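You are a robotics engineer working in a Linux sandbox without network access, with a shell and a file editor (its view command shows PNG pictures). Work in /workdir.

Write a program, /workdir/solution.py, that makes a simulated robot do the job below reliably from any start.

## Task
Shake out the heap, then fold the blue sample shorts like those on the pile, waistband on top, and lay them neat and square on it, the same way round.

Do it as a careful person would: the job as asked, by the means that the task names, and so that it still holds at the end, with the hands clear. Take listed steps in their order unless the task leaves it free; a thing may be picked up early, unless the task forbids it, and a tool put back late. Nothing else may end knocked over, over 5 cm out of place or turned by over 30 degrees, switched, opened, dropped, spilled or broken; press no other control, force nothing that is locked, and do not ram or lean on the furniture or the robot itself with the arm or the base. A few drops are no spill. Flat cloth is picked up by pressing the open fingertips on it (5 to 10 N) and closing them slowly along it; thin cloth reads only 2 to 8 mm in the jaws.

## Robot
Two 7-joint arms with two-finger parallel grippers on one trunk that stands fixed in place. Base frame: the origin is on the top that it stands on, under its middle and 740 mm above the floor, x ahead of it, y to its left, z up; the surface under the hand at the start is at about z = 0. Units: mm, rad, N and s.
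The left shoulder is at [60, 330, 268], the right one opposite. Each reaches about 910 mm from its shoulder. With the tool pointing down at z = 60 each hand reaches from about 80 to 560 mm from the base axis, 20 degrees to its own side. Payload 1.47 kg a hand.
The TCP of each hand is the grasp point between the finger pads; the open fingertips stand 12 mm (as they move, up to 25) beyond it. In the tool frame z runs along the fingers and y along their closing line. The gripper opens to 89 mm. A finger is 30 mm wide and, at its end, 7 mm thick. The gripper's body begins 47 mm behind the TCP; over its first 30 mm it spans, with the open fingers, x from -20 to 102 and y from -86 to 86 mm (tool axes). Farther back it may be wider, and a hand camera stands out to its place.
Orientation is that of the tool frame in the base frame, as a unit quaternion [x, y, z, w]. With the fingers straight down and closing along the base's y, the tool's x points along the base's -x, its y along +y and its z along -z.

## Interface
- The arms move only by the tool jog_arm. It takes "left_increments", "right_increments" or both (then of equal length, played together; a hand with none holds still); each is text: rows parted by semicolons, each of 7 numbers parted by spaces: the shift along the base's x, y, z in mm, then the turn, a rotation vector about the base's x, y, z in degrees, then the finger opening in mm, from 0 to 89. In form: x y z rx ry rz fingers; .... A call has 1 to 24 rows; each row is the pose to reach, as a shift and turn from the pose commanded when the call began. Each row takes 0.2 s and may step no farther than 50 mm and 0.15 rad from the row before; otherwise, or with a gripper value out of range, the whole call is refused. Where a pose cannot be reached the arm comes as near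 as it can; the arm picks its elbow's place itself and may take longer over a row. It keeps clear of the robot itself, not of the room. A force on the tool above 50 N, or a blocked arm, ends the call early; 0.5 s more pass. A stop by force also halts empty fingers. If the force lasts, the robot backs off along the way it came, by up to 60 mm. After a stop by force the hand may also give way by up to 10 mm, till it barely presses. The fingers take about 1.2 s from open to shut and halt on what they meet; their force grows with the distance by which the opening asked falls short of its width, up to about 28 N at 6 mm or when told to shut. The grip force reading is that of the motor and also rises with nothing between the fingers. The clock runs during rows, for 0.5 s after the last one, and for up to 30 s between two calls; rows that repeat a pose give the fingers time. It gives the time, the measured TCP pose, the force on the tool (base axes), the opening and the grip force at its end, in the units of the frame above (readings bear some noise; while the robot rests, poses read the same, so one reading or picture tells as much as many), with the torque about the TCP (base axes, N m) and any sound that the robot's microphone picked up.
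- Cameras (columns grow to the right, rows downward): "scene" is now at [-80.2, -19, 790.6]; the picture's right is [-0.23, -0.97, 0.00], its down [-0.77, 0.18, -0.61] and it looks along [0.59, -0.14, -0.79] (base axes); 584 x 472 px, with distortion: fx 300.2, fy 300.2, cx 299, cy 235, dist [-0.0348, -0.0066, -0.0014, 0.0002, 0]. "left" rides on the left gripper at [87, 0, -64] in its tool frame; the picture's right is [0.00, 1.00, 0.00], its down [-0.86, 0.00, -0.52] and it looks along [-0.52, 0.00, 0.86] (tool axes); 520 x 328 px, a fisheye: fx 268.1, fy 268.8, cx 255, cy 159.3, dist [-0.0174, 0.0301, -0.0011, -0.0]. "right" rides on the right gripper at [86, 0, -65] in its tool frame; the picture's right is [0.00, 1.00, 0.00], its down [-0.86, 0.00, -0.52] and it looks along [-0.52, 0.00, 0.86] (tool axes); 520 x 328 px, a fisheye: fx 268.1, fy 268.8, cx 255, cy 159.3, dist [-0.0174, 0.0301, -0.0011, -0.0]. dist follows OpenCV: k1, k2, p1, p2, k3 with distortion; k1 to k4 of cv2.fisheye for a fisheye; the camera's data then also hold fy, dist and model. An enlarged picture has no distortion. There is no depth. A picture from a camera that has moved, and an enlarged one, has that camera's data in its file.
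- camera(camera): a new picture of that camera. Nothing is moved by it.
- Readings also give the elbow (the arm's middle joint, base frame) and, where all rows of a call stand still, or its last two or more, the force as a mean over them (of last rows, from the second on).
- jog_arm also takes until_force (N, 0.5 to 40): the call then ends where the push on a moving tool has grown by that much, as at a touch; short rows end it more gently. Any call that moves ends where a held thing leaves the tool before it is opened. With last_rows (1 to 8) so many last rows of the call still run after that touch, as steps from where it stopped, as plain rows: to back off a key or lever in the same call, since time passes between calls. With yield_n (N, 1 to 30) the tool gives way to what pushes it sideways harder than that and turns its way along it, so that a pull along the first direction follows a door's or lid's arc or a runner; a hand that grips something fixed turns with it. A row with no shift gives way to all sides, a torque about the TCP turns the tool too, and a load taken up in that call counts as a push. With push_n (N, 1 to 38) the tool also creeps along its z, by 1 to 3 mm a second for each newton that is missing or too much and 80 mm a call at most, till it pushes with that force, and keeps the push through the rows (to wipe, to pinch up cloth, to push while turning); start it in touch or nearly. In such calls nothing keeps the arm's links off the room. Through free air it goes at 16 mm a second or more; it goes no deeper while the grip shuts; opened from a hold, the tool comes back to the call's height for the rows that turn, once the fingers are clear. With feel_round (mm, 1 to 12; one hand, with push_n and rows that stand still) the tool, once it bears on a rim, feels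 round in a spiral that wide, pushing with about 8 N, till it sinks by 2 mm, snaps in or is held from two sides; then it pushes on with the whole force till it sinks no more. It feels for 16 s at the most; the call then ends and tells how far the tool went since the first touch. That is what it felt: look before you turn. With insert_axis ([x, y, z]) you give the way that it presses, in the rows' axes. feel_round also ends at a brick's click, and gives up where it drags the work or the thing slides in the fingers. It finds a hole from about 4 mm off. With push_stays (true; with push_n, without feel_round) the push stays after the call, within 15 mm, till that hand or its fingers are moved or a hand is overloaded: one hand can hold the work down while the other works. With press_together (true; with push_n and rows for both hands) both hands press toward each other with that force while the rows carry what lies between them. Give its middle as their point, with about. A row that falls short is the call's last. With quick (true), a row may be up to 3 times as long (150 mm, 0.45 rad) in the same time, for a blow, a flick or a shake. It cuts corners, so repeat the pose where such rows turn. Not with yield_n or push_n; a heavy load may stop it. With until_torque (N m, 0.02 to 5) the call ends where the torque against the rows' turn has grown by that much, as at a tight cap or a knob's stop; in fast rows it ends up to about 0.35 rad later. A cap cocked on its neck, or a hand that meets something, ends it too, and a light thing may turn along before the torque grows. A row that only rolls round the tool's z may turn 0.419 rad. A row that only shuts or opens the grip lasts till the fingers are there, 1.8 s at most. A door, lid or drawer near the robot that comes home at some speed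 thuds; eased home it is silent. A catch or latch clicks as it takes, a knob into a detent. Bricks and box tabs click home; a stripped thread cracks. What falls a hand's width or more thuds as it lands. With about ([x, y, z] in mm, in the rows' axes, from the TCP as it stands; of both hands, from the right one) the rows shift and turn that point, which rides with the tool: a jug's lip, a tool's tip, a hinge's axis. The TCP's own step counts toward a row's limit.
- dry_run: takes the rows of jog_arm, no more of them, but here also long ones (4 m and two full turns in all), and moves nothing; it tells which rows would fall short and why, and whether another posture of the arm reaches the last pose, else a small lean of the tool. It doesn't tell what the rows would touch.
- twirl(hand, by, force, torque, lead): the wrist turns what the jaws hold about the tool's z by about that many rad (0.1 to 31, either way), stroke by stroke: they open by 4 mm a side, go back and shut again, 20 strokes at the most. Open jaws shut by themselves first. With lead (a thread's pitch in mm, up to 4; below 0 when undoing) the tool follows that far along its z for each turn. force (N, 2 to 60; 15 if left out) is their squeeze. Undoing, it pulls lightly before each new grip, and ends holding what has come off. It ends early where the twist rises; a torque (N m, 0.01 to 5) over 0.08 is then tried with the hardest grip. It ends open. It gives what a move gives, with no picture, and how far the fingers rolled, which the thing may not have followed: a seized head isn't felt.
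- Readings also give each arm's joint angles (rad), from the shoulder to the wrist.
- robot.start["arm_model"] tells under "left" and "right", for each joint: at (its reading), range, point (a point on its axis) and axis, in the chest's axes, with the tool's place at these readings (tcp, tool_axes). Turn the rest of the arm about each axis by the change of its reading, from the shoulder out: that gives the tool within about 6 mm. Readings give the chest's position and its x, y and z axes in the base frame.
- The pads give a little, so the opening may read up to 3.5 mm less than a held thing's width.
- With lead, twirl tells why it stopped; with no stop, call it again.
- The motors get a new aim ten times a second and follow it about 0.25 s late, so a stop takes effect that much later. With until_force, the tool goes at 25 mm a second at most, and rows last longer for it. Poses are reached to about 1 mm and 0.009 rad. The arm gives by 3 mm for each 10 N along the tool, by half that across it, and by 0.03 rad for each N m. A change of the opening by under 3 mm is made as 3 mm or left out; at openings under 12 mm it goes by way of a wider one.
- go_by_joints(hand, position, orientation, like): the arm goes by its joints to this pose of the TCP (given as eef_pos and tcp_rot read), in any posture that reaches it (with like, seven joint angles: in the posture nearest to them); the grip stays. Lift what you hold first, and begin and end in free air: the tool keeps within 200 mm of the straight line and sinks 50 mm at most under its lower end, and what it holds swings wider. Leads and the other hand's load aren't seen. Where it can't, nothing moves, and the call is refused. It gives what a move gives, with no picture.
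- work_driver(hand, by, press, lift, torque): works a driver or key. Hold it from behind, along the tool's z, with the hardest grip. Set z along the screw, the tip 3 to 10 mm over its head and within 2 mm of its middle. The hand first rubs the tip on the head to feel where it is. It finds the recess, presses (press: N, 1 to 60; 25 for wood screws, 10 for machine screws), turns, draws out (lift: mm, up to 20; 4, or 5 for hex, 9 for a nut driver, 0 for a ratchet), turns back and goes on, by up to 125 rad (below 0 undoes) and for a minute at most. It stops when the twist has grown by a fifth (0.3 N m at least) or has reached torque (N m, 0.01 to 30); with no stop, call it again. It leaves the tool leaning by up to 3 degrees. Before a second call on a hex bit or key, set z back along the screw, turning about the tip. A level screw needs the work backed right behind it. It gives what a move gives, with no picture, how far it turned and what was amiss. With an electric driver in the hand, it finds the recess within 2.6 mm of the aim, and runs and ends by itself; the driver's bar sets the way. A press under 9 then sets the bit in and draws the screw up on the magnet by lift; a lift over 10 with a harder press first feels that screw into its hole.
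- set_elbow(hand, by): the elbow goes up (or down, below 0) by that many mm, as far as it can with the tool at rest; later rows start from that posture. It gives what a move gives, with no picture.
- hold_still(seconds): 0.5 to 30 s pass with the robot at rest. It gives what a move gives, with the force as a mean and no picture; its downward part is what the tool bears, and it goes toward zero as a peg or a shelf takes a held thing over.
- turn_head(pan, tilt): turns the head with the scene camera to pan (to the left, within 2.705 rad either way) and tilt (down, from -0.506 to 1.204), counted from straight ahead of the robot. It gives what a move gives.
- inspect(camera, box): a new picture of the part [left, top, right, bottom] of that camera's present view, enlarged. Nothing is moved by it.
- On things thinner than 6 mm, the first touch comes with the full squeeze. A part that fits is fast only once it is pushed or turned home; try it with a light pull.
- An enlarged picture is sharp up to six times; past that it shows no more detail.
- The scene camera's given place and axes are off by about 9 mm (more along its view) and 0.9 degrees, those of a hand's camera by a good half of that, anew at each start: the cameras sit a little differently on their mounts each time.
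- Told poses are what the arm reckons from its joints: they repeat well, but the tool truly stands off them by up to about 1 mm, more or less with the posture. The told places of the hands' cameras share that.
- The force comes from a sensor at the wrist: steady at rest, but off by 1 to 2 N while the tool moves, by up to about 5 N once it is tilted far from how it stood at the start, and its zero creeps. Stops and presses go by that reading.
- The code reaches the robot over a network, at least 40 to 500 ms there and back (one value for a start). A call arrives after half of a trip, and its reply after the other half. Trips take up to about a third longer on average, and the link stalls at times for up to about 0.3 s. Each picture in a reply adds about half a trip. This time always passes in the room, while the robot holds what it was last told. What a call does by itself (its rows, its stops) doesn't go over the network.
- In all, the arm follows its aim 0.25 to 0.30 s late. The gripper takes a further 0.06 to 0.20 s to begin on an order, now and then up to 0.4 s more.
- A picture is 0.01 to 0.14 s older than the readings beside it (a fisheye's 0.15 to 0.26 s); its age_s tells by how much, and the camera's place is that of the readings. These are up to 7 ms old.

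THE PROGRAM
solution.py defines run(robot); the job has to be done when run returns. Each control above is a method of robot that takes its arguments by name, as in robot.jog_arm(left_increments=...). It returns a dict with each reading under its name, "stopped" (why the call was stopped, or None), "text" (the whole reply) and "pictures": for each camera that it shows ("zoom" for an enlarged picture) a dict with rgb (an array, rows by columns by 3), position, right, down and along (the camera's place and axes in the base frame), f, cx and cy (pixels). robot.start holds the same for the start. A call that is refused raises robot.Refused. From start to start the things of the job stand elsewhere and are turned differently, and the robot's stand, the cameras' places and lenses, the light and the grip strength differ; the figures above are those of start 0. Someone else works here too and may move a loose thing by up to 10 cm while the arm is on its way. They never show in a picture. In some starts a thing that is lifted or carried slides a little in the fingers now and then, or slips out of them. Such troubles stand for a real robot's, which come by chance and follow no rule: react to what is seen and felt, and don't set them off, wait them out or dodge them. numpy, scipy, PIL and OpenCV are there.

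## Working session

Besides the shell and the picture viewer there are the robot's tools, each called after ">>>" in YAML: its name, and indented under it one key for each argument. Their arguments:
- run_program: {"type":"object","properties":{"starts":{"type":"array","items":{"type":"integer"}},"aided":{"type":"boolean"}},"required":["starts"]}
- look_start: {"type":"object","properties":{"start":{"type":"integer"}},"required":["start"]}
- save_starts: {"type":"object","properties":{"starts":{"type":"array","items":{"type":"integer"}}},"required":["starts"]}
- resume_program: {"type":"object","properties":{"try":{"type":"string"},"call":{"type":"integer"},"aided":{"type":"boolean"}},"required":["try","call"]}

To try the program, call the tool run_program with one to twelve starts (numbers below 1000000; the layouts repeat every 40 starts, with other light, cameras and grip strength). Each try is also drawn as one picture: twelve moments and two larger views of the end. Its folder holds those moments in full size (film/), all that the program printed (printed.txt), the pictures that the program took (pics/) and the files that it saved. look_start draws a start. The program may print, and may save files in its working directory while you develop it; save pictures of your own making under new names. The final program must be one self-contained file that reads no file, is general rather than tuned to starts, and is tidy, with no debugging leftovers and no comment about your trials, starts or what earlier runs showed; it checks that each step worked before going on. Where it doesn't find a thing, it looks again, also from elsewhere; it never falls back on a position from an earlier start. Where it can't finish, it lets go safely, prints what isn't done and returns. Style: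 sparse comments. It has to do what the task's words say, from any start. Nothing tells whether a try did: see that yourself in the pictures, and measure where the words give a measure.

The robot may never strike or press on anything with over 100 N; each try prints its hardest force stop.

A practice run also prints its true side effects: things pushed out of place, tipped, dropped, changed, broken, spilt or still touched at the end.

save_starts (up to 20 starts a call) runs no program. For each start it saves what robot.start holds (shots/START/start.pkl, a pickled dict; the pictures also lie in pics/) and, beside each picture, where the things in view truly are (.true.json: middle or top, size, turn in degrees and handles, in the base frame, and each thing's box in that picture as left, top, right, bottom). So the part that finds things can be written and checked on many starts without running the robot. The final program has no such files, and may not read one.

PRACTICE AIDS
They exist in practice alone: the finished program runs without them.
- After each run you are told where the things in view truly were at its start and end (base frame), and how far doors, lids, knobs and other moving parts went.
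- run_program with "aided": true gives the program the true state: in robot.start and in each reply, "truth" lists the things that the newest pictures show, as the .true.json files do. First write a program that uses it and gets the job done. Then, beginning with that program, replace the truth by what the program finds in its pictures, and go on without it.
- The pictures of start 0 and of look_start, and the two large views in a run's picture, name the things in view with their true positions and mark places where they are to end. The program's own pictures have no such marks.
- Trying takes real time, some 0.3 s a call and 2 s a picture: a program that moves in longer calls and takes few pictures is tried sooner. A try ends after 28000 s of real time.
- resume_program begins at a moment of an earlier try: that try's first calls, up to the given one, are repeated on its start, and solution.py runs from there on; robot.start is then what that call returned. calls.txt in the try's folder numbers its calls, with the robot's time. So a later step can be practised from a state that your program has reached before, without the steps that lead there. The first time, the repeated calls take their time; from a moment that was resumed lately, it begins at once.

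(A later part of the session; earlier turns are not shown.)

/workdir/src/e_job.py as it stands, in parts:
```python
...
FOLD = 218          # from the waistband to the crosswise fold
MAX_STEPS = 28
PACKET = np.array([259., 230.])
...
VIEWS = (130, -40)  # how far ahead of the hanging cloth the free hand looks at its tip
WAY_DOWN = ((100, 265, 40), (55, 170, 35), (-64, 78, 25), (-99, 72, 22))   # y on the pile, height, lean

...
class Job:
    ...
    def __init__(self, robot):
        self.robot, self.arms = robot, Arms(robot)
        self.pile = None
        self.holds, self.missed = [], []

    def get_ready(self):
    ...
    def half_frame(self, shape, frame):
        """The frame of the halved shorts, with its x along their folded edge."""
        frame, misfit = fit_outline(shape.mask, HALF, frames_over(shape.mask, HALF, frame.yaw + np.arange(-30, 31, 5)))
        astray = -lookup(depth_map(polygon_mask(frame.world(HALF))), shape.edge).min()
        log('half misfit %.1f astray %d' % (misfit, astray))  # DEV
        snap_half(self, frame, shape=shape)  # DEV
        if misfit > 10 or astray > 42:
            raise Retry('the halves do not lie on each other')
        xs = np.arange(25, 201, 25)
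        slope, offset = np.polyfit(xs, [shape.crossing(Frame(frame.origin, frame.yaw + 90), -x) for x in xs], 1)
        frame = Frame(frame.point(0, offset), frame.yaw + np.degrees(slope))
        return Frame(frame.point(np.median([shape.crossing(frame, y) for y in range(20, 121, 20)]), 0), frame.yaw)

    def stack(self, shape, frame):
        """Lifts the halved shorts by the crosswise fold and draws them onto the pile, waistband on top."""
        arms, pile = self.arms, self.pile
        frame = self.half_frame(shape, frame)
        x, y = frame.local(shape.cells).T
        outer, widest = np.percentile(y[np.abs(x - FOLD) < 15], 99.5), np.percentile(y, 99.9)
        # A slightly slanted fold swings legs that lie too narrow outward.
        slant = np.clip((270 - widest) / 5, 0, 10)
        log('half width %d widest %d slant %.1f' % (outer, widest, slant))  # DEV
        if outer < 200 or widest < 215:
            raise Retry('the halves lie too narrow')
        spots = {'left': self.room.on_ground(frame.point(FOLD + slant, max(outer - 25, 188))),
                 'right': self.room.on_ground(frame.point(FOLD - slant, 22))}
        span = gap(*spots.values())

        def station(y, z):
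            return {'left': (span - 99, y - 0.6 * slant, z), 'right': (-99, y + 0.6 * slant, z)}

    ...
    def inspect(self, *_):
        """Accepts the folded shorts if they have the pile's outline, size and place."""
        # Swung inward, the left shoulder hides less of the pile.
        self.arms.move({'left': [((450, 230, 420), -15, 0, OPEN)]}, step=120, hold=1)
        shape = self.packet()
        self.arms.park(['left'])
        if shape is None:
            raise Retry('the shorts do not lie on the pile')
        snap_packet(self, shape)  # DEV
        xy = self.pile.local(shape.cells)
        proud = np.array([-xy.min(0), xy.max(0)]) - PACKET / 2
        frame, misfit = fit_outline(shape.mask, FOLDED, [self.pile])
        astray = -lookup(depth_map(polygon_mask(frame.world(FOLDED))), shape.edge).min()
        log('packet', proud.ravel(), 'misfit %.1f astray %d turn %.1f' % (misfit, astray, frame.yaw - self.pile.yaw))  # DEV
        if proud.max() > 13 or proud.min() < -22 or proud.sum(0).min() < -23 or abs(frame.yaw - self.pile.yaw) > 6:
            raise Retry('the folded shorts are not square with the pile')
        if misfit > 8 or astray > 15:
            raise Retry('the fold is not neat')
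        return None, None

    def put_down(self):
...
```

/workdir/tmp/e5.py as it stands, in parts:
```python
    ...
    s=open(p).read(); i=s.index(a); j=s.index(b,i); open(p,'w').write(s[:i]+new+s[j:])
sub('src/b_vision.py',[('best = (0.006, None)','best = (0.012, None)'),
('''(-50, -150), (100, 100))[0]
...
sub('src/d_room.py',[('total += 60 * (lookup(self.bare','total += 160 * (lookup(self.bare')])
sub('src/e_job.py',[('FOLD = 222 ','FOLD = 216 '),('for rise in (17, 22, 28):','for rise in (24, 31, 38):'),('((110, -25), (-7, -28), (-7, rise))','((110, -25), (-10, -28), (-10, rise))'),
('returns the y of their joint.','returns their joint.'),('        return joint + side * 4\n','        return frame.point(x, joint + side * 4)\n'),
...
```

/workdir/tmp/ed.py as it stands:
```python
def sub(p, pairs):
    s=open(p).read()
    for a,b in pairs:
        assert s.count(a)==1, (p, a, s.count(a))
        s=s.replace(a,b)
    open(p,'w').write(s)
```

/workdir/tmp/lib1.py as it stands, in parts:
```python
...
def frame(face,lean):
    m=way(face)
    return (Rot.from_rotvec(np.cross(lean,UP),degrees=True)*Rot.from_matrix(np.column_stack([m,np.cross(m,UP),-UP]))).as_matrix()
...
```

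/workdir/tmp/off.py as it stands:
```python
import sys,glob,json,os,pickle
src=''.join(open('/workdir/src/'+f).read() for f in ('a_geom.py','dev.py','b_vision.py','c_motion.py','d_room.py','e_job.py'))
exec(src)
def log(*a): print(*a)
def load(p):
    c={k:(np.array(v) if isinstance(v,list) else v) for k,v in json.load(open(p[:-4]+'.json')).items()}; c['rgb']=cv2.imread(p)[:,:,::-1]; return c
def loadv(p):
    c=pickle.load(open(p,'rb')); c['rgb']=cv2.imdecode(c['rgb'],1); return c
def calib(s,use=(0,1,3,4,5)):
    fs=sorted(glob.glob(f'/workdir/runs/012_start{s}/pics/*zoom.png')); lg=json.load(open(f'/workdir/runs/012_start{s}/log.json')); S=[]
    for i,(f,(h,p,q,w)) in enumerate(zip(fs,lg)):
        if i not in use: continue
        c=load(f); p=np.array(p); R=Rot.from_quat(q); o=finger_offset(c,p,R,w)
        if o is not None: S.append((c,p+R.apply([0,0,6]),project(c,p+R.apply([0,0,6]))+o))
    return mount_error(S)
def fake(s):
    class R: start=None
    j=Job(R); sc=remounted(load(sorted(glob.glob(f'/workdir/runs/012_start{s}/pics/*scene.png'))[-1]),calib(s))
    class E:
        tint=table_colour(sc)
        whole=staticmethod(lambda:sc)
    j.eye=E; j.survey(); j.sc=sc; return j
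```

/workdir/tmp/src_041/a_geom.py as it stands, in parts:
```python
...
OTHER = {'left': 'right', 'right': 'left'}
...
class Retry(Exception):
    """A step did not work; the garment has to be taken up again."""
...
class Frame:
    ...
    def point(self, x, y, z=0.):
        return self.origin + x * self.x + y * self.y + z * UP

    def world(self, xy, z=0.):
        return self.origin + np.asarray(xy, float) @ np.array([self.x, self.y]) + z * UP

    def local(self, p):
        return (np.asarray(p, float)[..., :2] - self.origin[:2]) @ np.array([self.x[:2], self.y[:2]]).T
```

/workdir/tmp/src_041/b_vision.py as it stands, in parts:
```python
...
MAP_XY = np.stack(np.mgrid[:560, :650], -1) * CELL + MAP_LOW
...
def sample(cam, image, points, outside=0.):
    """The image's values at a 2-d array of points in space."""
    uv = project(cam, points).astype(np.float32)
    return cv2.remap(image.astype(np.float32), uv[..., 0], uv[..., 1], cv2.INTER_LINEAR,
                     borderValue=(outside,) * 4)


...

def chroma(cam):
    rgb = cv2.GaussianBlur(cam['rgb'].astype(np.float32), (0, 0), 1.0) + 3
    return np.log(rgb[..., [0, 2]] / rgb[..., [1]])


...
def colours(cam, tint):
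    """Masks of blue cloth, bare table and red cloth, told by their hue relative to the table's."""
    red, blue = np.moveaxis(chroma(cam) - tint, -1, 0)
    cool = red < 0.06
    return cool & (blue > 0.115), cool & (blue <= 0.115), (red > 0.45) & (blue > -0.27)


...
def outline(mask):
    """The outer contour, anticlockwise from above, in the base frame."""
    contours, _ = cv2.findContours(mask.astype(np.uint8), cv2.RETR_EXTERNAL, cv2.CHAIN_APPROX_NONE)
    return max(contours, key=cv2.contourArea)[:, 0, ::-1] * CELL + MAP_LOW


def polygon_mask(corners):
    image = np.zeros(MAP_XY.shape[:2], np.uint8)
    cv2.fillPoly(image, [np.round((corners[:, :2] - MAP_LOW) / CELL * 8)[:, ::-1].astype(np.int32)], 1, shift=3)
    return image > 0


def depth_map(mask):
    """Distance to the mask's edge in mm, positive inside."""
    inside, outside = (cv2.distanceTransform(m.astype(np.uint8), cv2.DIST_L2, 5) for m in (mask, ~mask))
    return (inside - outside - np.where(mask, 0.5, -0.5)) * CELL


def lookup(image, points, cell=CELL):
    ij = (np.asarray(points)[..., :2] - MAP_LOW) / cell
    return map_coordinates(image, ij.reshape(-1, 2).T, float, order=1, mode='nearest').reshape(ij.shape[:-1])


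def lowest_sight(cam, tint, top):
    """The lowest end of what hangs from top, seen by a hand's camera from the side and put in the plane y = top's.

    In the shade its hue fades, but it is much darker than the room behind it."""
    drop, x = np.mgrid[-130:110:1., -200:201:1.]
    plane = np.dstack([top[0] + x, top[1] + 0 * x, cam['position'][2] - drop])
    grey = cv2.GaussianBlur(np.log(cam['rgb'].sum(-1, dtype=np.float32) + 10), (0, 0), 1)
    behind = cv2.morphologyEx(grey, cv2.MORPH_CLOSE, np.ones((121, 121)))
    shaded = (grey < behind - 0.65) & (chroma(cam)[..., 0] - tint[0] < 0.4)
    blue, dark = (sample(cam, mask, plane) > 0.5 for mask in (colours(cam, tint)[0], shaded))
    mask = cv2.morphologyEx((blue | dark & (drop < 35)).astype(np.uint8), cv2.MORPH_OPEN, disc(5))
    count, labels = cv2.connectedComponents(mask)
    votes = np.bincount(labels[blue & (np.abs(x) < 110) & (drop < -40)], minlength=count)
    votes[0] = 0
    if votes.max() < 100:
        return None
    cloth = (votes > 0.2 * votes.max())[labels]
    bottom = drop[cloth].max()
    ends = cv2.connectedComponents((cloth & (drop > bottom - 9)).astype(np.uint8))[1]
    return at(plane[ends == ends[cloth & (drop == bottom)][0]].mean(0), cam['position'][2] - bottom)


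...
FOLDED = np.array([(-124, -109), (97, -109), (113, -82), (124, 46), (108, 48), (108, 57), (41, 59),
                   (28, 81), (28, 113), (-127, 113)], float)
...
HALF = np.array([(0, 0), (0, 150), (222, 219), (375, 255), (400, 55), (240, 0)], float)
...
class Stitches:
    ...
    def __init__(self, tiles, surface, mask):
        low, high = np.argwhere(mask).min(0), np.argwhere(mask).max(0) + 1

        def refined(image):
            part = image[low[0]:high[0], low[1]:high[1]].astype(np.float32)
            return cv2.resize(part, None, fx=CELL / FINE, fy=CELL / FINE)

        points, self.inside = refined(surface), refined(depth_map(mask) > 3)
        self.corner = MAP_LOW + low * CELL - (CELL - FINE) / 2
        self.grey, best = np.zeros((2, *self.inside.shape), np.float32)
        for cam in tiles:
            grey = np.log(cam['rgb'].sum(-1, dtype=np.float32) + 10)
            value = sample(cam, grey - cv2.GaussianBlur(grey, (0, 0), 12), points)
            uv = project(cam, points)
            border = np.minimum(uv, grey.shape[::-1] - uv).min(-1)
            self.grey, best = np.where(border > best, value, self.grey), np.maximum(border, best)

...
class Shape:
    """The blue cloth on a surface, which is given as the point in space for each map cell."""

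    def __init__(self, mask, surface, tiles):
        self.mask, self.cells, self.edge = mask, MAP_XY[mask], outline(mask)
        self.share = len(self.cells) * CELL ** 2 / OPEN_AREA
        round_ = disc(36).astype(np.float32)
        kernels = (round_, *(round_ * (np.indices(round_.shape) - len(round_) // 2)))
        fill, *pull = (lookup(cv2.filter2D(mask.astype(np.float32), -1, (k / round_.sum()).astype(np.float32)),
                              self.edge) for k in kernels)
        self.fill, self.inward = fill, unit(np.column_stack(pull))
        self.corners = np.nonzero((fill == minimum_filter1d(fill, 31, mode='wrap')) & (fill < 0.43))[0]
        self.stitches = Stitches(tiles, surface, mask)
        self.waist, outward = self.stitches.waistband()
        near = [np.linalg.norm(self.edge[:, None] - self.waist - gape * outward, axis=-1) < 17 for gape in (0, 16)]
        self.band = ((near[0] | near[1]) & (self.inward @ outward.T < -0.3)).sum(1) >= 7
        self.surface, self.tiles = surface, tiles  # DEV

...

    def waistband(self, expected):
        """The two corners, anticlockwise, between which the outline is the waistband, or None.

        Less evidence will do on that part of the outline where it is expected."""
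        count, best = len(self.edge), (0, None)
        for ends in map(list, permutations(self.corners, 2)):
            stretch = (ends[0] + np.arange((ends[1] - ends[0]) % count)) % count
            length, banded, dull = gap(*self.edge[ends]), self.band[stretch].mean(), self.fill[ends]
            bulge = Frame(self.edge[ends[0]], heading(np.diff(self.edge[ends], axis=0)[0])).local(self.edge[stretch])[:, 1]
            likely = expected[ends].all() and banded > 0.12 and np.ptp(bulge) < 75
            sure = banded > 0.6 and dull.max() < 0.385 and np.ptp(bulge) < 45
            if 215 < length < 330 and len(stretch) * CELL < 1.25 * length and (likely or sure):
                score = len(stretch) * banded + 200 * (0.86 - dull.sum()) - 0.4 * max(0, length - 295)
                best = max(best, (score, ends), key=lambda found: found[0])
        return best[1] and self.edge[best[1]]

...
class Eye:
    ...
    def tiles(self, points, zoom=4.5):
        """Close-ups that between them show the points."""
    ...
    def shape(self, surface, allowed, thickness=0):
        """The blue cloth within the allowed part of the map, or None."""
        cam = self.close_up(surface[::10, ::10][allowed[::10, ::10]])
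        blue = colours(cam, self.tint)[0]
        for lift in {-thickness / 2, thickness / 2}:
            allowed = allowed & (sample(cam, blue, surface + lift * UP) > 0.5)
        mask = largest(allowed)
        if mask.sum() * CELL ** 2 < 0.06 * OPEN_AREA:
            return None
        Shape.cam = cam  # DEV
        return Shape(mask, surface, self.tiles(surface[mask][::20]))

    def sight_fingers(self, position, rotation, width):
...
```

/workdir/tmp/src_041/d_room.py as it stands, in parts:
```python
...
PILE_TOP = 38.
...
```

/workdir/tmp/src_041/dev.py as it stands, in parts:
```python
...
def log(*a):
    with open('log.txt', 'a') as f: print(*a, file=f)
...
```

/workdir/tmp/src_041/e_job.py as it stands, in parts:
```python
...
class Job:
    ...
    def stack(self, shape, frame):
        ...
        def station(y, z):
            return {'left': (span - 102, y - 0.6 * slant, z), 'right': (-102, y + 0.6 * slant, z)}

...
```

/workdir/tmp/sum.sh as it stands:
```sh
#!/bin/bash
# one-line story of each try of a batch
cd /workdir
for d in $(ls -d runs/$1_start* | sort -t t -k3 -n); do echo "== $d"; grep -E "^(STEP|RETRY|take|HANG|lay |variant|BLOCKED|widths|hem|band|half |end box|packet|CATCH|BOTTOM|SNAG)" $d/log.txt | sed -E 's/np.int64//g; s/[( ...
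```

```bash
cd /workdir; tmp/sum.sh 044; grep -h "^packet" runs/044*/log.txt
```

```text
== runs/044_start156
o17; take one 0.28; --; c2.4; H-; B 455 [250 250 235 210 175]; H-; c3.2; HH; B 482 [360 400 405 415 395]; lay; o110; take waist 0.57 260 side -1; WW; lay; HALVE@96 t149; band 304; hems [381 376] [23 -19]; hems [376 376] [-5 -5]; hem 376; widths waist 6.0 legs 4.1; STACK@124 t200; half misfit 5.3 astray 23; half fit 5.3 top 33 [[387 229 15] [384 230 4] [5 144 7] [13 146 30]]; half width 223 widest 242 slant 5.5; end box [-125 -113] [114 117]; INSPECT@161 t266; end box [-126 -108] [114 116]; packet [-4 -7 -16 1] misfit 3.9 astray 3 turn -0.9; 
== runs/044_start157
o18; take one 0.29; RETRY a pinch came up empty; o34; take one 0.28; --; RETRY the tip of the hanging shorts cannot be seen; o82; take one 0.28; --; c2.5; H-; B 317 [125 135 160 185 200]; H-; c2.5; HH; B 485 [415 420 430 445 430]; lay; o184; take waist 0.63 239 side -1; WW; lay; HALVE@140 t227; band 282; hems [378 379] [28 -40]; hems [371 371] [46 46]; hem 371; widths waist 7.6 legs 6.5; STACK@167 t274; half misfit 5.1 astray 24; half fit 5.1 top 35 [[393 237 21] [376 225 1] [2 125 8] [15 145 33]]; half width 217 widest 233 slant 7.3; end box [-116 -117] [135 116]; INSPECT@204 t341; end box [-122 -115] [131 117]; packet [-8 -0 1 2] misfit 4.2 astray 3 turn -0.8; 
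== runs/044_start158
o17; take one 0.29; --; c2.1; -H; B 446 [165 225 290 285 265]; -H; c2.1; HH; B 483 [185 230 285 270 230]; H-; c3.9; HW; B 485 [310 300 210 190 150]; -W; c1.5; HW; B 469 [280 275 260 175 130]; H-; c2.4; HH; B 464 [325 320 335 335 330]; lay; o211; take waist 0.67 252 side -1; WW; lay; HALVE@173 t258; band 301; hems [384 372] [5 -18]; hem 372; widths waist 7.2 legs 4.5; STACK@192 t296; half misfit 4.6 astray 17; half fit 4.6 top 42 [[381 241 13] [387 217 2] [7 139 2] [19 134 37]]; half width 209 widest 224 slant 9.0; end box [-124 -118] [124 109]; INSPECT@227 t357; end box [-124 -118] [122 110]; packet [-5 3 -7 -5] misfit 3.8 astray 13 turn -1.1; 
== runs/044_start159
o18; take one 0.29; --; c2.0; -H; B 459 [120 160 195 200 190]; -H; c0.0; c1.2; HH; B 498 [300 320 330 335 330]; lay; o126; take waist 0.76 255 side -1; WW; lay; HALVE@110 t166; band 306; hems [381 376] [18 -26]; hems [381 381] [2 2]; hem 380; widths waist 8.1 legs 11.2; STACK@137 t213; half misfit 5.4 astray 26; half fit 5.4 top 35 [[382 232 30] [383 221 1] [3 140 1] [5 136 30]]; half width 216 widest 230 slant 7.9; end box [-128 -114] [117 116]; INSPECT@174 t278; end box [-129 -112] [116 116]; packet [-0 -3 -14 1] misfit 4.0 astray 4 turn 1.0; 
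== runs/044_start160
o16; take one 0.29; --; c2.3; HH; B 456 [225 275 315 355 345]; -H; c2.3; HH; B 497 [355 370 370 375 375]; lay; o102; take waist 0.65 254 side -1; WW; lay; HALVE@97 t143; band 298; hems [377 366] [11 -35]; hems [372 372] [17 17]; hem 372; widths waist 6.0 legs 3.9; STACK@125 t195; half misfit 4.1 astray 14; half fit 4.1 top 33 [[381 231 10] [380 228 2] [-2 139 4] [16 139 31]]; half width 217 widest 239 slant 6.0; end box [-105 -125] [140 118]; INSPECT@162 t253; end box [-106 -124] [138 117]; packet [-24 9 9 2] misfit 5.9 astray 6 turn -4.6; RETRY the folded shorts are not square with the pile; o261; take one 0.34; --; c2.8; -H; B 244 [115 145 170 195 220]; -H; c4.4; -H; B 381 [150 150 160 160 155]; --; c2.3; -H; B 358 [125 145 215 235 335]; -H; c2.1; HH; B 457 [335 330 335 330 320]; lay; o428; 
== runs/044_start162
o18; take one 0.27; --; c3.1; H-; B 436 [300 300 200 180 140]; H-; c1.7; HH; B 441 [295 320 330 335 325]; -H; c2.3; HH; B 494 [285 335 340 345 330]; lay; o153; take waist 0.64 256 side -1; WW; lay; HALVE@121 t195; band 292; hems [376 368] [35 1]; hems [373 373] [5 5]; hem 369; widths waist 6.7 legs 4.0; STACK@148 t246; half misfit 6.6 astray 22; half fit 6.6 top 30 [[388 239 28] [376 239 11] [3 129 16] [12 156 25]]; half width 232 widest 250 slant 4.0; end box [-125 -116] [128 124]; INSPECT@184 t311; end box [-127 -114] [128 122]; packet [-3 -1 -1 7] misfit 3.8 astray 7 turn -2.1; 
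== runs/044_start163
o17; take one 0.26; --; c3.1; -H; B 426 [200 260 305 355 360]; -H; c3.1; HH; B 496 [355 340 335 350 350]; lay; o113; take waist 0.52 236 side -1; -W; lay; HALVE@95 t159; band 283; hems [362 342] [69 48]; hems [364 364] [13 13]; hem 362; widths waist 5.9 legs 7.4; STACK@123 t208; half misfit 9.0 astray 60; half fit 9.0 top 53 [[382 217 9] [396 156 11] [9 127 5] [11 142 9]]; RETRY the halves do not lie on each other; o213; take waist 0.58 235 side 1; --; lay; HALVE@148 t254; band 286; RETRY the shorts do not lie flat; o258; take one 0.52; H-; c3.1; H-; B 384 [265 250 230 205 180]; --; c2.7; H-; B 357 [285 270 250 185 150]; H-; c2.7; HH; B 469 [315 340 340 355 350]; lay; o388; take waist 0.62 253 side -1; WW; lay; HALVE@261 t428; band 282; hems [372 370] [58 -10]; hems [366 366] [4 4]; hem 366; widths waist 5.1 legs 4.3; STACK@288 t474; half misfit 5.4 astray 28; half fit 5.4 top 28 [[382 239 7] [386 229 2] [5 135 3] [17 157 26]]; half width 225 widest 250 slant 3.9; end box [-126 -108] [127 122]; INSPECT@325 t541; end box [-126 -108] [125 118]; packet [-3 -7 -4 3] misfit 2.0 astray 4 turn -0.6; 
== runs/044_start172
o16; take one 0.28; --; c2.4; -H; B 292 [155 200 225 245 260]; -H; c2.7; HH; B 486 [325 355 320 310 295]; lay; o110; take waist 0.53 229 side -1; WW; lay; HALVE@97 t143; band 300; hems [368 375] [45 -27]; hems [367 367] [49 49]; hem 367; widths waist 6.9 legs 3.9; STACK@125 t197; half misfit 5.5 astray 14; half fit 5.5 top 43 [[379 243 18] [382 226 1] [-3 126 4] [3 141 40]]; half width 226 widest 240 slant 5.9; end box [-117 -110] [143 117]; INSPECT@164 t264; end box [-121 -111] [141 115]; packet [-9 -4 12 0] misfit 2.8 astray 8 turn 2.6; 
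== runs/044_start173
o17; take one 0.28; --; c2.8; H-; B 450 [255 260 245 225 190]; H-; c2.8; HH; B 478 [260 255 245 225 195]; -H; c3.9; HH; B 457 [220 275 235 210 180]; H-; c2.3; HH; B 446 [245 265 270 285 295]; -H; c0.0; c2.1; HH; B 467 [370 385 400 410 350]; lay; o231; take waist 0.73 265 side -1; WW; lay; HALVE@192 t272; band 296; hems [372 379] [32 -22]; hems [373 373] [5 5]; hem 373; widths waist 7.6 legs 3.9; STACK@220 t324; half misfit 5.8 astray 18; half fit 5.8 top 35 [[392 235 12] [378 194 1] [3 128 9] [26 144 32]]; half width 227 widest 247 slant 4.4; end box [-122 -111] [117 117]; INSPECT@256 t388; end box [-120 -110] [115 117]; packet [-10 -5 -14 2] misfit 5.7 astray 3 turn -1.7; RETRY the folded shorts are not square with the pile; o396; take one 0.35; --; c2.3; -H; B 472 [270 315 370 345 310]; lay; o460; 
== runs/044_start174
o16; take one 0.29; --; c3.6; -H; B 279 [150 175 205 235 260]; -H; c2.4; HH; B 490 [330 390 350 310 250]; H-; c2.4; HH; B 511 [360 335 325 315 365]; lay; o141; take waist 0.60 246 side -1; WW; lay; HALVE@113 t174; band 298; hems [367 373] [39 -10]; hems [365 365] [-13 -13]; hem 365; widths waist 6.4 legs 4.4; STACK@141 t221; half misfit 9.2 astray 39; half fit 9.2 top 55 [[384 237 14] [388 196 12] [48 131 1] [54 140 55]]; half width 235 widest 253 slant 3.2; end box [-116 -113] [135 106]; INSPECT@176 t281; end box [-119 -111] [132 112]; packet [-11 -4 3 -3] misfit 5.5 astray 4 turn 1.6; 
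== runs/044_start186
o18; take one 0.27; --; c2.8; H-; B 415 [245 220 245 225 180]; H-; c2.8; HH; B 482 [420 380 375 375 380]; lay; o113; take waist 0.66 262 side -1; WW; lay; HALVE@96 t149; band 302; hems [367 374] [33 -17]; hems [367 367] [0 0]; hem 367; widths waist 8.1 legs 4.0; STACK@123 t197; half misfit 5.1 astray 28; half fit 5.1 top 35 [[399 233 15] [383 218 2] [3 136 2] [14 150 25]]; half width 221 widest 238 slant 6.3; end box [-126 -111] [114 116]; INSPECT@160 t269; end box [-125 -109] [113 114]; packet [-5 -6 -16 -1] misfit 5.3 astray 7 turn 0.9; 
== runs/044_start189
o16; take one 0.29; --; c2.0; HH; B 450 [245 310 350 395 380]; -H; c2.8; HH; B 509 [325 360 340 320 330]; lay; o97; take waist 0.63 244 side -1; WW; lay; HALVE@94 t133; band 294; hems [376 363] [20 -33]; hems [372 372] [-8 -8]; hem 372; widths waist 5.2 legs 4.0; STACK@122 t180; half misfit 4.5 astray 18; half fit 4.5 top 41 [[378 238 23] [383 229 2] [7 136 3] [0 140 34]]; half width 215 widest 235 slant 6.9; end box [-116 -120] [137 114]; INSPECT@158 t238; end box [-116 -117] [135 115]; packet [-13 2 5 0] misfit 2.8 astray 3 turn -1.8; 
packet [ -4.  -7. -16.   1.] misfit 3.9 astray 3 turn -0.9
packet [-8. -0.  1.  2.] misfit 4.2 astray 3 turn -0.8
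packet [-5.  3. -7. -5.] misfit 3.8 astray 13 turn -1.1
packet [ -0.  -3. -14.   1.] misfit 4.0 astray 4 turn 1.0
packet [-24.   9.   9.   2.] misfit 5.9 astray 6 turn -4.6
packet [-3. -1. -1.  7.] misfit 3.8 astray 7 turn -2.1
packet [-3. -7. -4.  3.] misfit 2.0 astray 4 turn -0.6
packet [-9. -4. 12.  0.] misfit 2.8 astray 8 turn 2.6
packet [-10.  -5. -14.   2.] misfit 5.7 astray 3 turn -1.7
packet [-11.  -4.   3.  -3.] misfit 5.5 astray 4 turn 1.6
packet [ -5.  -6. -16.  -1.] misfit 5.3 astray 7 turn 0.9
packet [-13.   2.   5.   0.] misfit 2.8 astray 3 turn -1.8
```

```bash
cd /workdir; cp -r src tmp/src_044; python3 - <<'E'
import sys; sys.path.insert(0,'tmp')
from ed import sub
sub('src/b_vision.py',[
("    drop, x = np.mgrid[-130:110:1., -200:201:1.]\n","    drop, x = np.mgrid[-130:110:1., -260:261:1.]\n"),
("(np.abs(x) < 110) & (drop < -40)]","(np.abs(x) < 110) & (drop < -40)]"),
("""    def __init__(self, mask, surface, tiles):
        self.mask, self.cells, self.edge = mask, MAP_XY[mask], outline(mask)
""","""    def __init__(self, mask, surface, cam, tiles):
        self.mask, self.cells, self.edge, self.cam = mask, MAP_XY[mask], outline(mask), cam
"""),
("""        Shape.cam = cam  # DEV
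        return Shape(mask, surface, self.tiles(surface[mask][::20]))
""","""        return Shape(mask, surface, cam, self.tiles(surface[mask][::20]))
"""),
("""    def waistband(self, expected):
""","""    def astray(self, corners):
        \"\"\"How far the cloth sticks out of a polygon.\"\"\"
        return -lookup(depth_map(polygon_mask(corners)), self.edge).min()

    def crease(self, points):
        \"\"\"The steepest change of shade over a grid of points, a millimetre apart.\"\"\"
        grey = cv2.GaussianBlur(sample(self.cam, log_grey(self.cam), points), (0, 0), 2)
        return np.hypot(*np.gradient(grey)).max()

    def waistband(self, expected):
"""),
("""def chroma(cam):
""","""def log_grey(cam):
    return np.log(cam['rgb'].sum(-1, dtype=np.float32) + 10)


def chroma(cam):
"""),
("cv2.GaussianBlur(np.log(cam['rgb'].sum(-1, dtype=np.float32) + 10), (0, 0), 1)","cv2.GaussianBlur(log_grey(cam), (0, 0), 1)"),
("""            grey = np.log(cam['rgb'].sum(-1, dtype=np.float32) + 10)
            value""","""            grey = log_grey(cam)
            value"""),
])
sub('src/e_job.py',[
("MAX_STEPS = 28","MAX_STEPS = 36"),
("(-64, 78, 25), (-99, 72, 22))","(-64, 78, 25), (-99, 72, 22))"),
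("        self.holds, self.missed = [], []\n","        self.holds, self.missed, self.refolds = [], [], 0\n"),
("""        astray = -lookup(depth_map(polygon_mask(frame.world(HALF))), shape.edge).min()
        log('half misfit %.1f astray %d' % (misfit, astray))  # DEV
""","""        corner = np.linalg.norm(shape.edge - frame.point(*HALF[1])[:2], axis=1).min()
        log('half misfit %.1f astray %d corner %d' % (misfit, shape.astray(frame.world(HALF)), corner))  # DEV
"""),
("        if misfit > 10 or astray > 42:\n","        if misfit > 8 or corner > 26 or shape.astray(frame.world(HALF)) > 35:\n"),
("np.clip((270 - widest) / 5, 0, 10)","np.clip((274 - widest) / 4.5, 0, 10)"),
("(span - 99, y - 0.6 * slant, z), 'right': (-99, y + 0.6 * slant, z)","(span - 102, y - 0.6 * slant, z), 'right': (-102, y + 0.6 * slant, z)"),
('''"""Accepts the folded shorts if they have the pile's outline, size and place."""''',
 '''"""Accepts the folded shorts if they have the pile's outline, size and place and lie smooth, waistband on top.

        The margin kept for errors of measurement shrinks with each refolding."""'''),
("""        astray = -lookup(depth_map(polygon_mask(frame.world(FOLDED))), shape.edge).min()
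        log('packet', proud.ravel(), 'misfit %.1f astray %d turn %.1f' % (misfit, astray, frame.yaw - self.pile.yaw))  # DEV
        if proud.max() > 13 or proud.min() < -22 or proud.sum(0).min() < -23 or abs(frame.yaw - self.pile.yaw) > 6:
            raise Retry('the folded shorts are not square with the pile')
        if misfit > 8 or astray > 15:
            raise Retry('the fold is not neat')
        return None, None
""","""        crease = shape.crease(frame.world(np.stack(np.mgrid[-100:0, -80:80], -1), PILE_TOP + 15))
        x, y = frame.local(shape.waist).T
        banded = ((x < 30) & (np.abs(y - 105) < 22)).sum()
        margin = max(1, 4 - 1.5 * self.refolds)
        self.refolds += 1
        log('packet', proud.ravel(), 'misfit %.1f astray %d turn %.1f crease %.3f band %d' % (misfit, shape.astray(frame.world(FOLDED)), frame.yaw - self.pile.yaw, crease, banded))  # DEV
        if proud.max() > 15 - margin or min(proud.min(), proud.sum(0).min()) < margin - 25:
            raise Retry('the folded shorts do not have the size and place of the pile')
        if abs(frame.yaw - self.pile.yaw) > 6:
            raise Retry('the folded shorts are not square with the pile')
        if misfit > 8 or shape.astray(frame.world(FOLDED)) > 15 or crease > 0.26 - 0.03 * margin:
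            raise Retry('the fold is not neat')
        if banded < 25:
            raise Retry('the waistband does not show on top')
        return None, None
"""),
])
E
sed -i 's/sh=Shape(mask,surface,\[dec(t) for t in d\[.tiles.\]\]); sh.cam=dec(d\[.cam.\]);/sh=Shape(mask,surface,dec(d["cam"]),[dec(t) for t in d["tiles"]]);/' tmp/st.py; cat tmp/st.py | head -8; ls runs/044_start157 | head -60; grep -n "TIP" runs/044_start157/log.txt
```

```text
exec(open('/workdir/tmp/off.py').read())
dec=lambda c:{**c,'rgb':cv2.imdecode(c['rgb'],1)}
def get(f):
    d=pickle.load(open(f,'rb')); mask=np.unpackbits(d['mask'])[:560*650].reshape(560,650)>0
    S=d['surface']; ij=np.indices((560,650))/4
    surface=np.dstack([map_coordinates(S[...,k],ij,order=1,mode='nearest') for k in range(3)])
    sh=Shape(mask,surface,dec(d["cam"]),[dec(t) for t in d["tiles"]]); sh.truth=d['truth']
    return sh
calls.txt
film
film.png
job.pkl
log.txt
pics
printed.txt
solution.py
v01_lie.jpg
v01_lie.pkl
v02_lie.jpg
v02_lie.pkl
v03_hang.jpg
v04_tip.pkl
v05_lie.jpg
v05_lie.pkl
v06_hang.jpg
v07_tip.pkl
v08_at.jpg
v09_hang.jpg
v10_hang.jpg
v11_tip.pkl
v12_at.jpg
v13_hang.jpg
v14_lie.jpg
v14_lie.pkl
v15_hang.jpg
v16_open.jpg
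v16_open.pkl
v17_legs.jpg
v17_legs.pkl
v18_legs.jpg
v18_legs.pkl
v19_half.jpg
v19_half.pkl
v20_raw.jpg
v20_raw.pkl
v21_end.jpg
v21_end.pkl
63:TIP None
101:TIP right views 9 L 339 est-true H [ 3. -4. -0.] off [17. 52.] second W [-24.  60. 105.] swing [4. 3. 0.]
134:TIP left views 9 L 508 est-true H [ 3. -3. -4.] off [ 13. -20.] second W [-78.  27.  30.] swing [ 3. 17.  0.]
```

```bash
cd /workdir; cat > tmp/tp.py <<'E'
exec(open('/workdir/tmp/off.py').read())
dec=lambda c:{**c,'rgb':cv2.imdecode(c['rgb'],1)}
d=pickle.load(open(sys.argv[1],'rb')); top=d['top']; free=OTHER[d['holder']]
print(top)
for (c,t),s in zip(d['views'],d['sights']):
    c=dec(c); n=lowest_sight(c,d['hand_tints'][free],top)
    cs=np.array(t['own_corners']) if t else None
    print(c['position'], 'old', s, 'new', n, 'true', cs[np.argmin(cs[:,2])] if t else None)
E
python3 tmp/tp.py runs/044_start157/v04_tip.pkl; grep -c "cannot be seen" runs/0[34]*/log.txt | grep -v ":0"
```

```text
[430. -70. 750.]
[560. 204. 350.] old [333. -70. 419.] new [332. -70. 419.] true [424.  49. 389.]
[560. 205. 419.] old [374. -70. 452.] new [337. -70. 380.] true [420.  39. 388.]
[560. 205. 453.] old [319. -70. 417.] new [338. -70. 349.] true [417.  43. 389.]
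[560. 204. 416.] old [382. -70. 484.] new [333. -70. 374.] true [418.  46. 389.]
[560. 205. 484.] old [294. -70. 448.] new [329. -70. 375.] true [417.  46. 389.]
[560. 204. 448.] old [321. -70. 412.] new [338. -70. 352.] true [418.  43. 389.]
[560. 205. 412.] old [326. -70. 376.] new [326. -70. 375.] true [417.  43. 389.]
[560. 205. 376.] old [328. -70. 399.] new [328. -70. 399.] true [418.  43. 389.]
runs/044_start157/log.txt:1
```

```bash
cd /workdir; sed -i 's/(np.abs(x) < 110) & (drop < -40)/(np.abs(x) < 150) \& (drop < -40)/' src/b_vision.py; cat > tmp/tp2.py <<'E'
exec(open('/workdir/tmp/off.py').read())
from concurrent.futures import ProcessPoolExecutor
dec=lambda c:{**c,'rgb':cv2.imdecode(c['rgb'],1)}
def one(f):
    d=pickle.load(open(f,'rb')); top=d['top']; free=OTHER[d['holder']]; out=[]
    for (c,t),s in zip(d['views'],d['sights']):
        c=dec(c); n=lowest_sight(c,d['hand_tints'][free],top)
        if (n is None)!=(s is None) or (n is not None and np.abs(n-s).max()>6):
            cs=np.array(t['own_corners']) if t else None
            tr=None
            if t:
                p=cs[np.argmin(cs[:,2])]; e=c['position']; tr=e+(p-e)*(top[1]-e[1])/(p[1]-e[1])
            out.append(' '.join(map(str,(f[14:],c['position'], 'old', s, 'new', n, 'true', tr))))
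    return len(d['views']),out
if __name__=='__main__':
    fs=sorted(glob.glob('/workdir/runs/04[14]*/v*_tip.pkl')); n=0
    with ProcessPoolExecutor(2) as ex:
        for k,o in ex.map(one,fs):
            n+=k
            for l in o: print(l)
    print(n)
E
time python3 tmp/tp2.py
```

```text
041_start149/v36_tip.pkl [390. 205. 196.] old [435. -71. 196.] new [440. -71. 187.] true [436. -71. 198.]
041_start149/v36_tip.pkl [390. 205. 196.] old [438. -71. 196.] new [440. -71. 186.] true [438. -71. 198.]
041_start153/v05_tip.pkl [ 372. -328.  281.] old [391. -50. 274.] new [439. -50. 270.] true [392. -50. 269.]
041_start153/v05_tip.pkl [ 372. -328.  281.] old [392. -50. 273.] new [439. -50. 270.] true [393. -50. 269.]
041_start153/v19_tip.pkl [ 540. -324.  350.] old [363. -50. 241.] new [388. -50. 241.] true [472. -50. 155.]
041_start154/v18_tip.pkl [370. 227. 382.] old [426. -49. 386.] new [420. -49. 386.] true [463. -49. 380.]
044_start157/v04_tip.pkl [560. 205. 419.] old [374. -70. 452.] new [337. -70. 380.] true [329. -70. 368.]
044_start157/v04_tip.pkl [560. 205. 453.] old [319. -70. 417.] new [338. -70. 349.] true [317. -70. 345.]
044_start157/v04_tip.pkl [560. 204. 416.] old [382. -70. 484.] new [333. -70. 374.] true [314. -70. 369.]
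044_start157/v04_tip.pkl [560. 205. 484.] old [294. -70. 448.] new [329. -70. 375.] true [313. -70. 320.]
044_start157/v04_tip.pkl [560. 204. 448.] old [321. -70. 412.] new [338. -70. 352.] true [319. -70. 347.]
044_start174/v03_tip.pkl [ 560. -344.  350.] old [479. -70. 464.] new [582. -70. 370.] true [480. -70. 483.]
044_start174/v03_tip.pkl [ 391. -346.  463.] old [504. -70. 451.] new [491. -70. 443.] true [529. -70. 450.]
044_start174/v03_tip.pkl [ 391. -346.  463.] old [503. -70. 452.] new [516. -70. 453.] true [530. -70. 450.]
754
real	0m11.851s
user	0m17.179s
sys	0m5.249s
```

```bash
cd /workdir; sed -i 's/(np.abs(x) < 150) & (drop < -40)/(np.abs(x) < 110) \& (drop < -40)/' src/b_vision.py; python3 tmp/tp2.py; sed -i 's/-260:261:1\./-200:201:1./' src/b_vision.py; python3 tmp/tp2.py
```

```text
041_start149/v36_tip.pkl [390. 205. 196.] old [435. -71. 196.] new [440. -71. 187.] true [436. -71. 198.]
041_start149/v36_tip.pkl [390. 205. 196.] old [438. -71. 196.] new [440. -71. 186.] true [438. -71. 198.]
041_start153/v05_tip.pkl [ 372. -328.  281.] old [391. -50. 274.] new [439. -50. 270.] true [392. -50. 269.]
041_start153/v05_tip.pkl [ 372. -328.  281.] old [392. -50. 273.] new [439. -50. 270.] true [393. -50. 269.]
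041_start153/v19_tip.pkl [ 540. -324.  350.] old [363. -50. 241.] new [388. -50. 241.] true [472. -50. 155.]
041_start154/v18_tip.pkl [370. 227. 382.] old [426. -49. 386.] new [420. -49. 386.] true [463. -49. 380.]
044_start157/v04_tip.pkl [560. 205. 419.] old [374. -70. 452.] new [337. -70. 380.] true [329. -70. 368.]
044_start157/v04_tip.pkl [560. 205. 453.] old [319. -70. 417.] new [338. -70. 349.] true [317. -70. 345.]
044_start157/v04_tip.pkl [560. 204. 416.] old [382. -70. 484.] new [333. -70. 374.] true [314. -70. 369.]
044_start157/v04_tip.pkl [560. 205. 484.] old [294. -70. 448.] new [329. -70. 375.] true [313. -70. 320.]
044_start157/v04_tip.pkl [560. 204. 448.] old [321. -70. 412.] new [338. -70. 352.] true [319. -70. 347.]
044_start174/v03_tip.pkl [ 391. -346.  463.] old [504. -70. 451.] new [491. -70. 443.] true [529. -70. 450.]
044_start174/v03_tip.pkl [ 391. -346.  463.] old [503. -70. 452.] new [516. -70. 453.] true [530. -70. 450.]
754
041_start149/v36_tip.pkl [390. 205. 196.] old [435. -71. 196.] new [440. -71. 187.] true [436. -71. 198.]
041_start149/v36_tip.pkl [390. 205. 196.] old [438. -71. 196.] new [440. -71. 186.] true [438. -71. 198.]
041_start153/v05_tip.pkl [ 372. -328.  281.] old [391. -50. 274.] new [439. -50. 270.] true [392. -50. 269.]
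041_start153/v05_tip.pkl [ 372. -328.  281.] old [392. -50. 273.] new [439. -50. 270.] true [393. -50. 269.]
041_start153/v19_tip.pkl [ 540. -324.  350.] old [363. -50. 241.] new [388. -50. 241.] true [472. -50. 155.]
041_start154/v18_tip.pkl [370. 227. 382.] old [426. -49. 386.] new [420. -49. 386.] true [463. -49. 380.]
044_start157/v04_tip.pkl [560. 205. 419.] old [374. -70. 452.] new [337. -70. 380.] true [329. -70. 368.]
044_start157/v04_tip.pkl [560. 205. 453.] old [319. -70. 417.] new [338. -70. 349.] true [317. -70. 345.]
044_start157/v04_tip.pkl [560. 204. 416.] old [382. -70. 484.] new [333. -70. 374.] true [314. -70. 369.]
044_start157/v04_tip.pkl [560. 205. 484.] old [294. -70. 448.] new [329. -70. 375.] true [313. -70. 320.]
044_start157/v04_tip.pkl [560. 204. 448.] old [321. -70. 412.] new [338. -70. 352.] true [319. -70. 347.]
044_start174/v03_tip.pkl [ 391. -346.  463.] old [504. -70. 451.] new [491. -70. 443.] true [529. -70. 450.]
044_start174/v03_tip.pkl [ 391. -346.  463.] old [503. -70. 452.] new [516. -70. 453.] true [530. -70. 450.]
754
```

```bash
cd /workdir; ls runs/044_start157/pics/*left.png | head -14; cat > tmp/tp3.py <<'E'
exec(open('/workdir/tmp/off.py').read())
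d=pickle.load(open('runs/044_start157/v04_tip.pkl','rb')); top=d['top']; tint=d['hand_tints']['left']; print(tint)
fs=sorted(glob.glob('runs/044_start157/pics/*left.png'))
ims=[]
for f in fs[:12]:
    c=load(f)
    if abs(c['position'][0]-560)>5 or abs(c['position'][1]-205)>5: continue
    print(f,c['position'],lowest_sight(c,tint,top))
    grey = cv2.GaussianBlur(log_grey(c), (0, 0), 1)
    behind = cv2.morphologyEx(grey, cv2.MORPH_CLOSE, np.ones((121, 121)))
    shaded = (grey < behind - 0.65) & (chroma(c)[..., 0] - tint[0] < 0.4)
    blue=colours(c,tint)[0]
    ims.append(np.hstack([c['rgb'][...,::-1],np.dstack([blue,0*blue,shaded]).astype(np.uint8)*255]))
cv2.imwrite('tmp/a.jpg',np.vstack(ims[1:4]))
E
python3 tmp/tp3.py
```

```text
runs/044_start157/pics/000_left.png
runs/044_start157/pics/018_left.png
runs/044_start157/pics/046_left.png
runs/044_start157/pics/048_left.png
runs/044_start157/pics/051_left.png
runs/044_start157/pics/053_left.png
runs/044_start157/pics/055_left.png
runs/044_start157/pics/057_left.png
runs/044_start157/pics/060_left.png
runs/044_start157/pics/062_left.png
runs/044_start157/pics/087_left.png
runs/044_start157/pics/090_left.png
runs/044_start157/pics/091_left.png
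runs/044_start157/pics/092_left.png
[-0. -0.]
runs/044_start157/pics/046_left.png [560. 204. 350.] [333. -70. 419.]
runs/044_start157/pics/048_left.png [560. 205. 419.] [374. -70. 452.]
runs/044_start157/pics/051_left.png [560. 205. 453.] [319. -70. 417.]
runs/044_start157/pics/053_left.png [560. 204. 416.] [383. -70. 483.]
runs/044_start157/pics/055_left.png [560. 205. 484.] [293. -70. 448.]
runs/044_start157/pics/057_left.png [560. 204. 448.] [321. -70. 412.]
runs/044_start157/pics/060_left.png [560. 205. 412.] [326. -70. 376.]
runs/044_start157/pics/062_left.png [560. 205. 376.] [328. -70. 399.]
runs/044_start157/pics/087_left.png [561. 204. 350.] [429. -70. 426.]
runs/044_start157/pics/090_left.png [561. 205. 426.] [425. -70. 408.]
```

View /workdir/tmp/a.jpg

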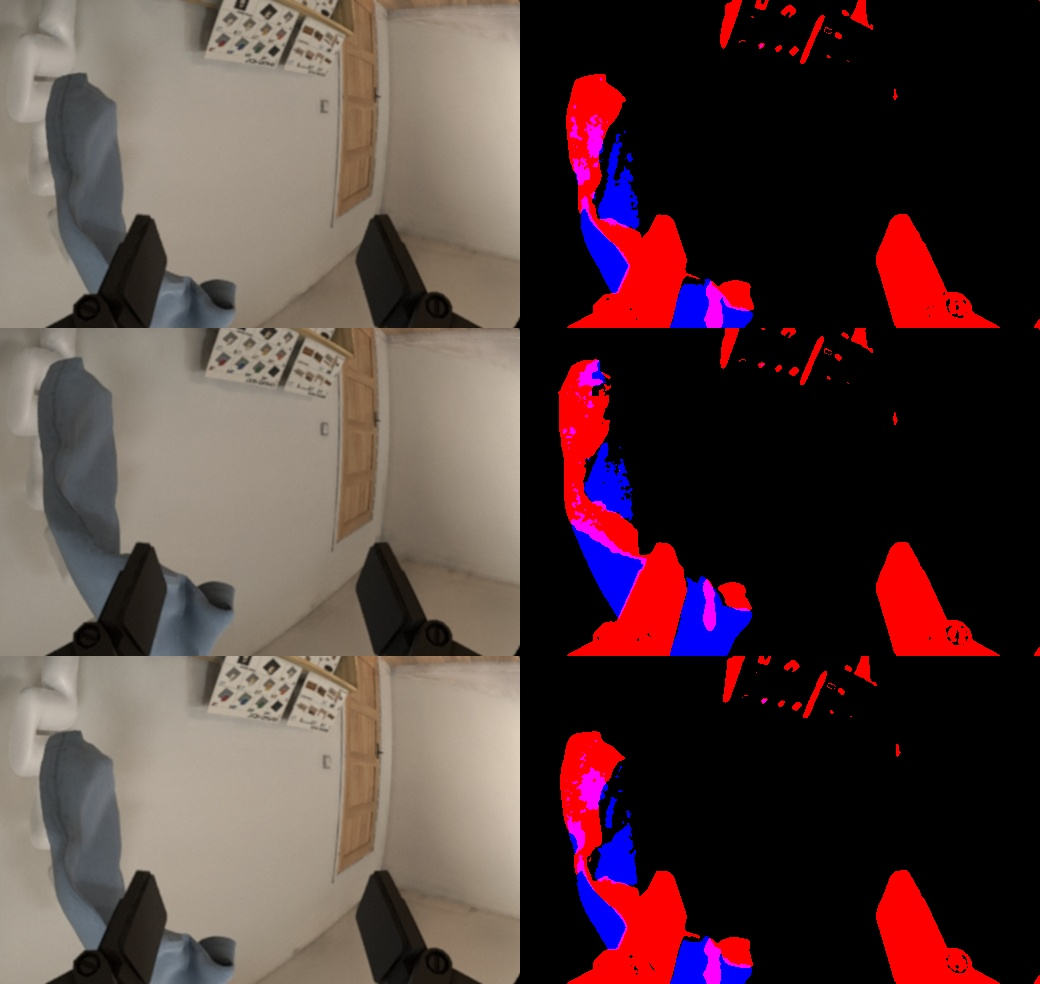

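```bash
cd /workdir; cat > final.sh <<'E'
#!/bin/bash
cd /workdir; cat src/a_geom.py src/b_vision.py src/c_motion.py src/d_room.py src/e_job.py | grep -v '# DEV$' > solution.py; python3 -m py_compile solution.py
E
chmod +x final.sh; ./final.sh; python3 - <<'E'
import ast,builtins,re
s=open('/workdir/solution.py').read(); t=ast.parse(s)
stores=set(); loads=set(); attrs=set(); defs=set(); astore=set()
for n in ast.walk(t):
    if isinstance(n,ast.Name): (loads if isinstance(n.ctx,ast.Load) else stores).add(n.id)
    elif isinstance(n,(ast.FunctionDef,ast.ClassDef)): defs.add(n.name)
    elif isinstance(n,ast.arg): stores.add(n.arg)
    elif isinstance(n,ast.alias): stores.add(n.asname or n.name)
    elif isinstance(n,ast.ExceptHandler) and n.name: stores.add(n.name)
    elif isinstance(n,ast.Attribute): (attrs if isinstance(n.ctx,ast.Load) else astore).add(n.attr)
print('undefined',loads-stores-defs-set(dir(builtins)))
print('unused',(stores|defs|astore)-loads-attrs)
for f in ast.walk(t):
    if isinstance(f,ast.FunctionDef):
        st={n.id for n in ast.walk(f) if isinstance(n,ast.Name) and isinstance(n.ctx,ast.Store)}|{a.arg for a in f.args.args}
        ld={n.id for n in ast.walk(f) if isinstance(n,ast.Name) and isinstance(n.ctx,ast.Load)}
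        if st-ld-{'_','self'}: print(f.name,st-ld)
print(len(s.split('\n')),max(map(len,s.split('\n'))), sum(len(l)>120 for l in s.split('\n')))
E
awk 'length>120{print FILENAME": "FNR": "$0}' solution.py; diff <(cat tmp/src_044/b_vision.py) src/b_vision.py
```

```text
undefined set()
unused {'_', 'force', 'run'}
spread {'shape'}
1464 126 8
solution.py: 412:             bulge = Frame(self.edge[ends[0]], heading(np.diff(self.edge[ends], axis=0)[0])).local(self.edge[stretch])[:, 1]
solution.py: 746:             poses = {h: (p, faces[h], self.fit_lean(h, p, lean + lean_apart(points, extra)[h])) for h, p in points.items()}
solution.py: 771:         self.jog({h: [(self.position(h), self.rotation(h), w) for w in widths] for h, widths in openings.items()}, **options)
solution.py: 837:         ways = {h: np.linspace(self.position(h), place.point(*np.subtract(station[h], (45, 0, 24))), 6)[1:] for h in HANDS}
solution.py: 1099:             options += [(stations, yaw, (yaw / 20) ** 2, dict(needs, holds=stations, **more)) for yaw in range(-60, 61, 6)]
solution.py: 1129:             cost += sum(self.arms.strain(hand, places + np.multiply(p, (1, side, 1)), lean) ** 2 for p, lean in poses) / 200
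solution.py: 1196:             bottom = [points[np.abs(points[:, 1] - y) < 8, 0].max(initial=0) for y in np.linspace(-0.23, 0.23, 5) * span]
solution.py: 1380:                 above = [(p, None, None, 0) for p in (at(arms.position(hand), PILE_TOP + 60), spot + 60 * UP, spot + 30 * UP)]
50a51,54
> def log_grey(cam):
>     return np.log(cam['rgb'].sum(-1, dtype=np.float32) + 10)
> 
> 
111c115
<     grey = cv2.GaussianBlur(np.log(cam['rgb'].sum(-1, dtype=np.float32) + 10), (0, 0), 1)
---
>     grey = cv2.GaussianBlur(log_grey(cam), (0, 0), 1)
239c243
<             grey = np.log(cam['rgb'].sum(-1, dtype=np.float32) + 10)
---
>             grey = log_grey(cam)
291,292c295,296
<     def __init__(self, mask, surface, tiles):
<         self.mask, self.cells, self.edge = mask, MAP_XY[mask], outline(mask)
---
>     def __init__(self, mask, surface, cam, tiles):
>         self.mask, self.cells, self.edge, self.cam = mask, MAP_XY[mask], outline(mask), cam
317a322,330
>     def astray(self, corners):
>         """How far the cloth sticks out of a polygon."""
>         return -lookup(depth_map(polygon_mask(corners)), self.edge).min()
> 
>     def crease(self, points):
>         """The steepest change of shade over a grid of points, a millimetre apart."""
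>         grey = cv2.GaussianBlur(sample(self.cam, log_grey(self.cam), points), (0, 0), 2)
>         return np.hypot(*np.gradient(grey)).max()
> 
396,397c409
<         Shape.cam = cam  # DEV
<         return Shape(mask, surface, self.tiles(surface[mask][::20]))
---
>         return Shape(mask, surface, cam, self.tiles(surface[mask][::20]))
```

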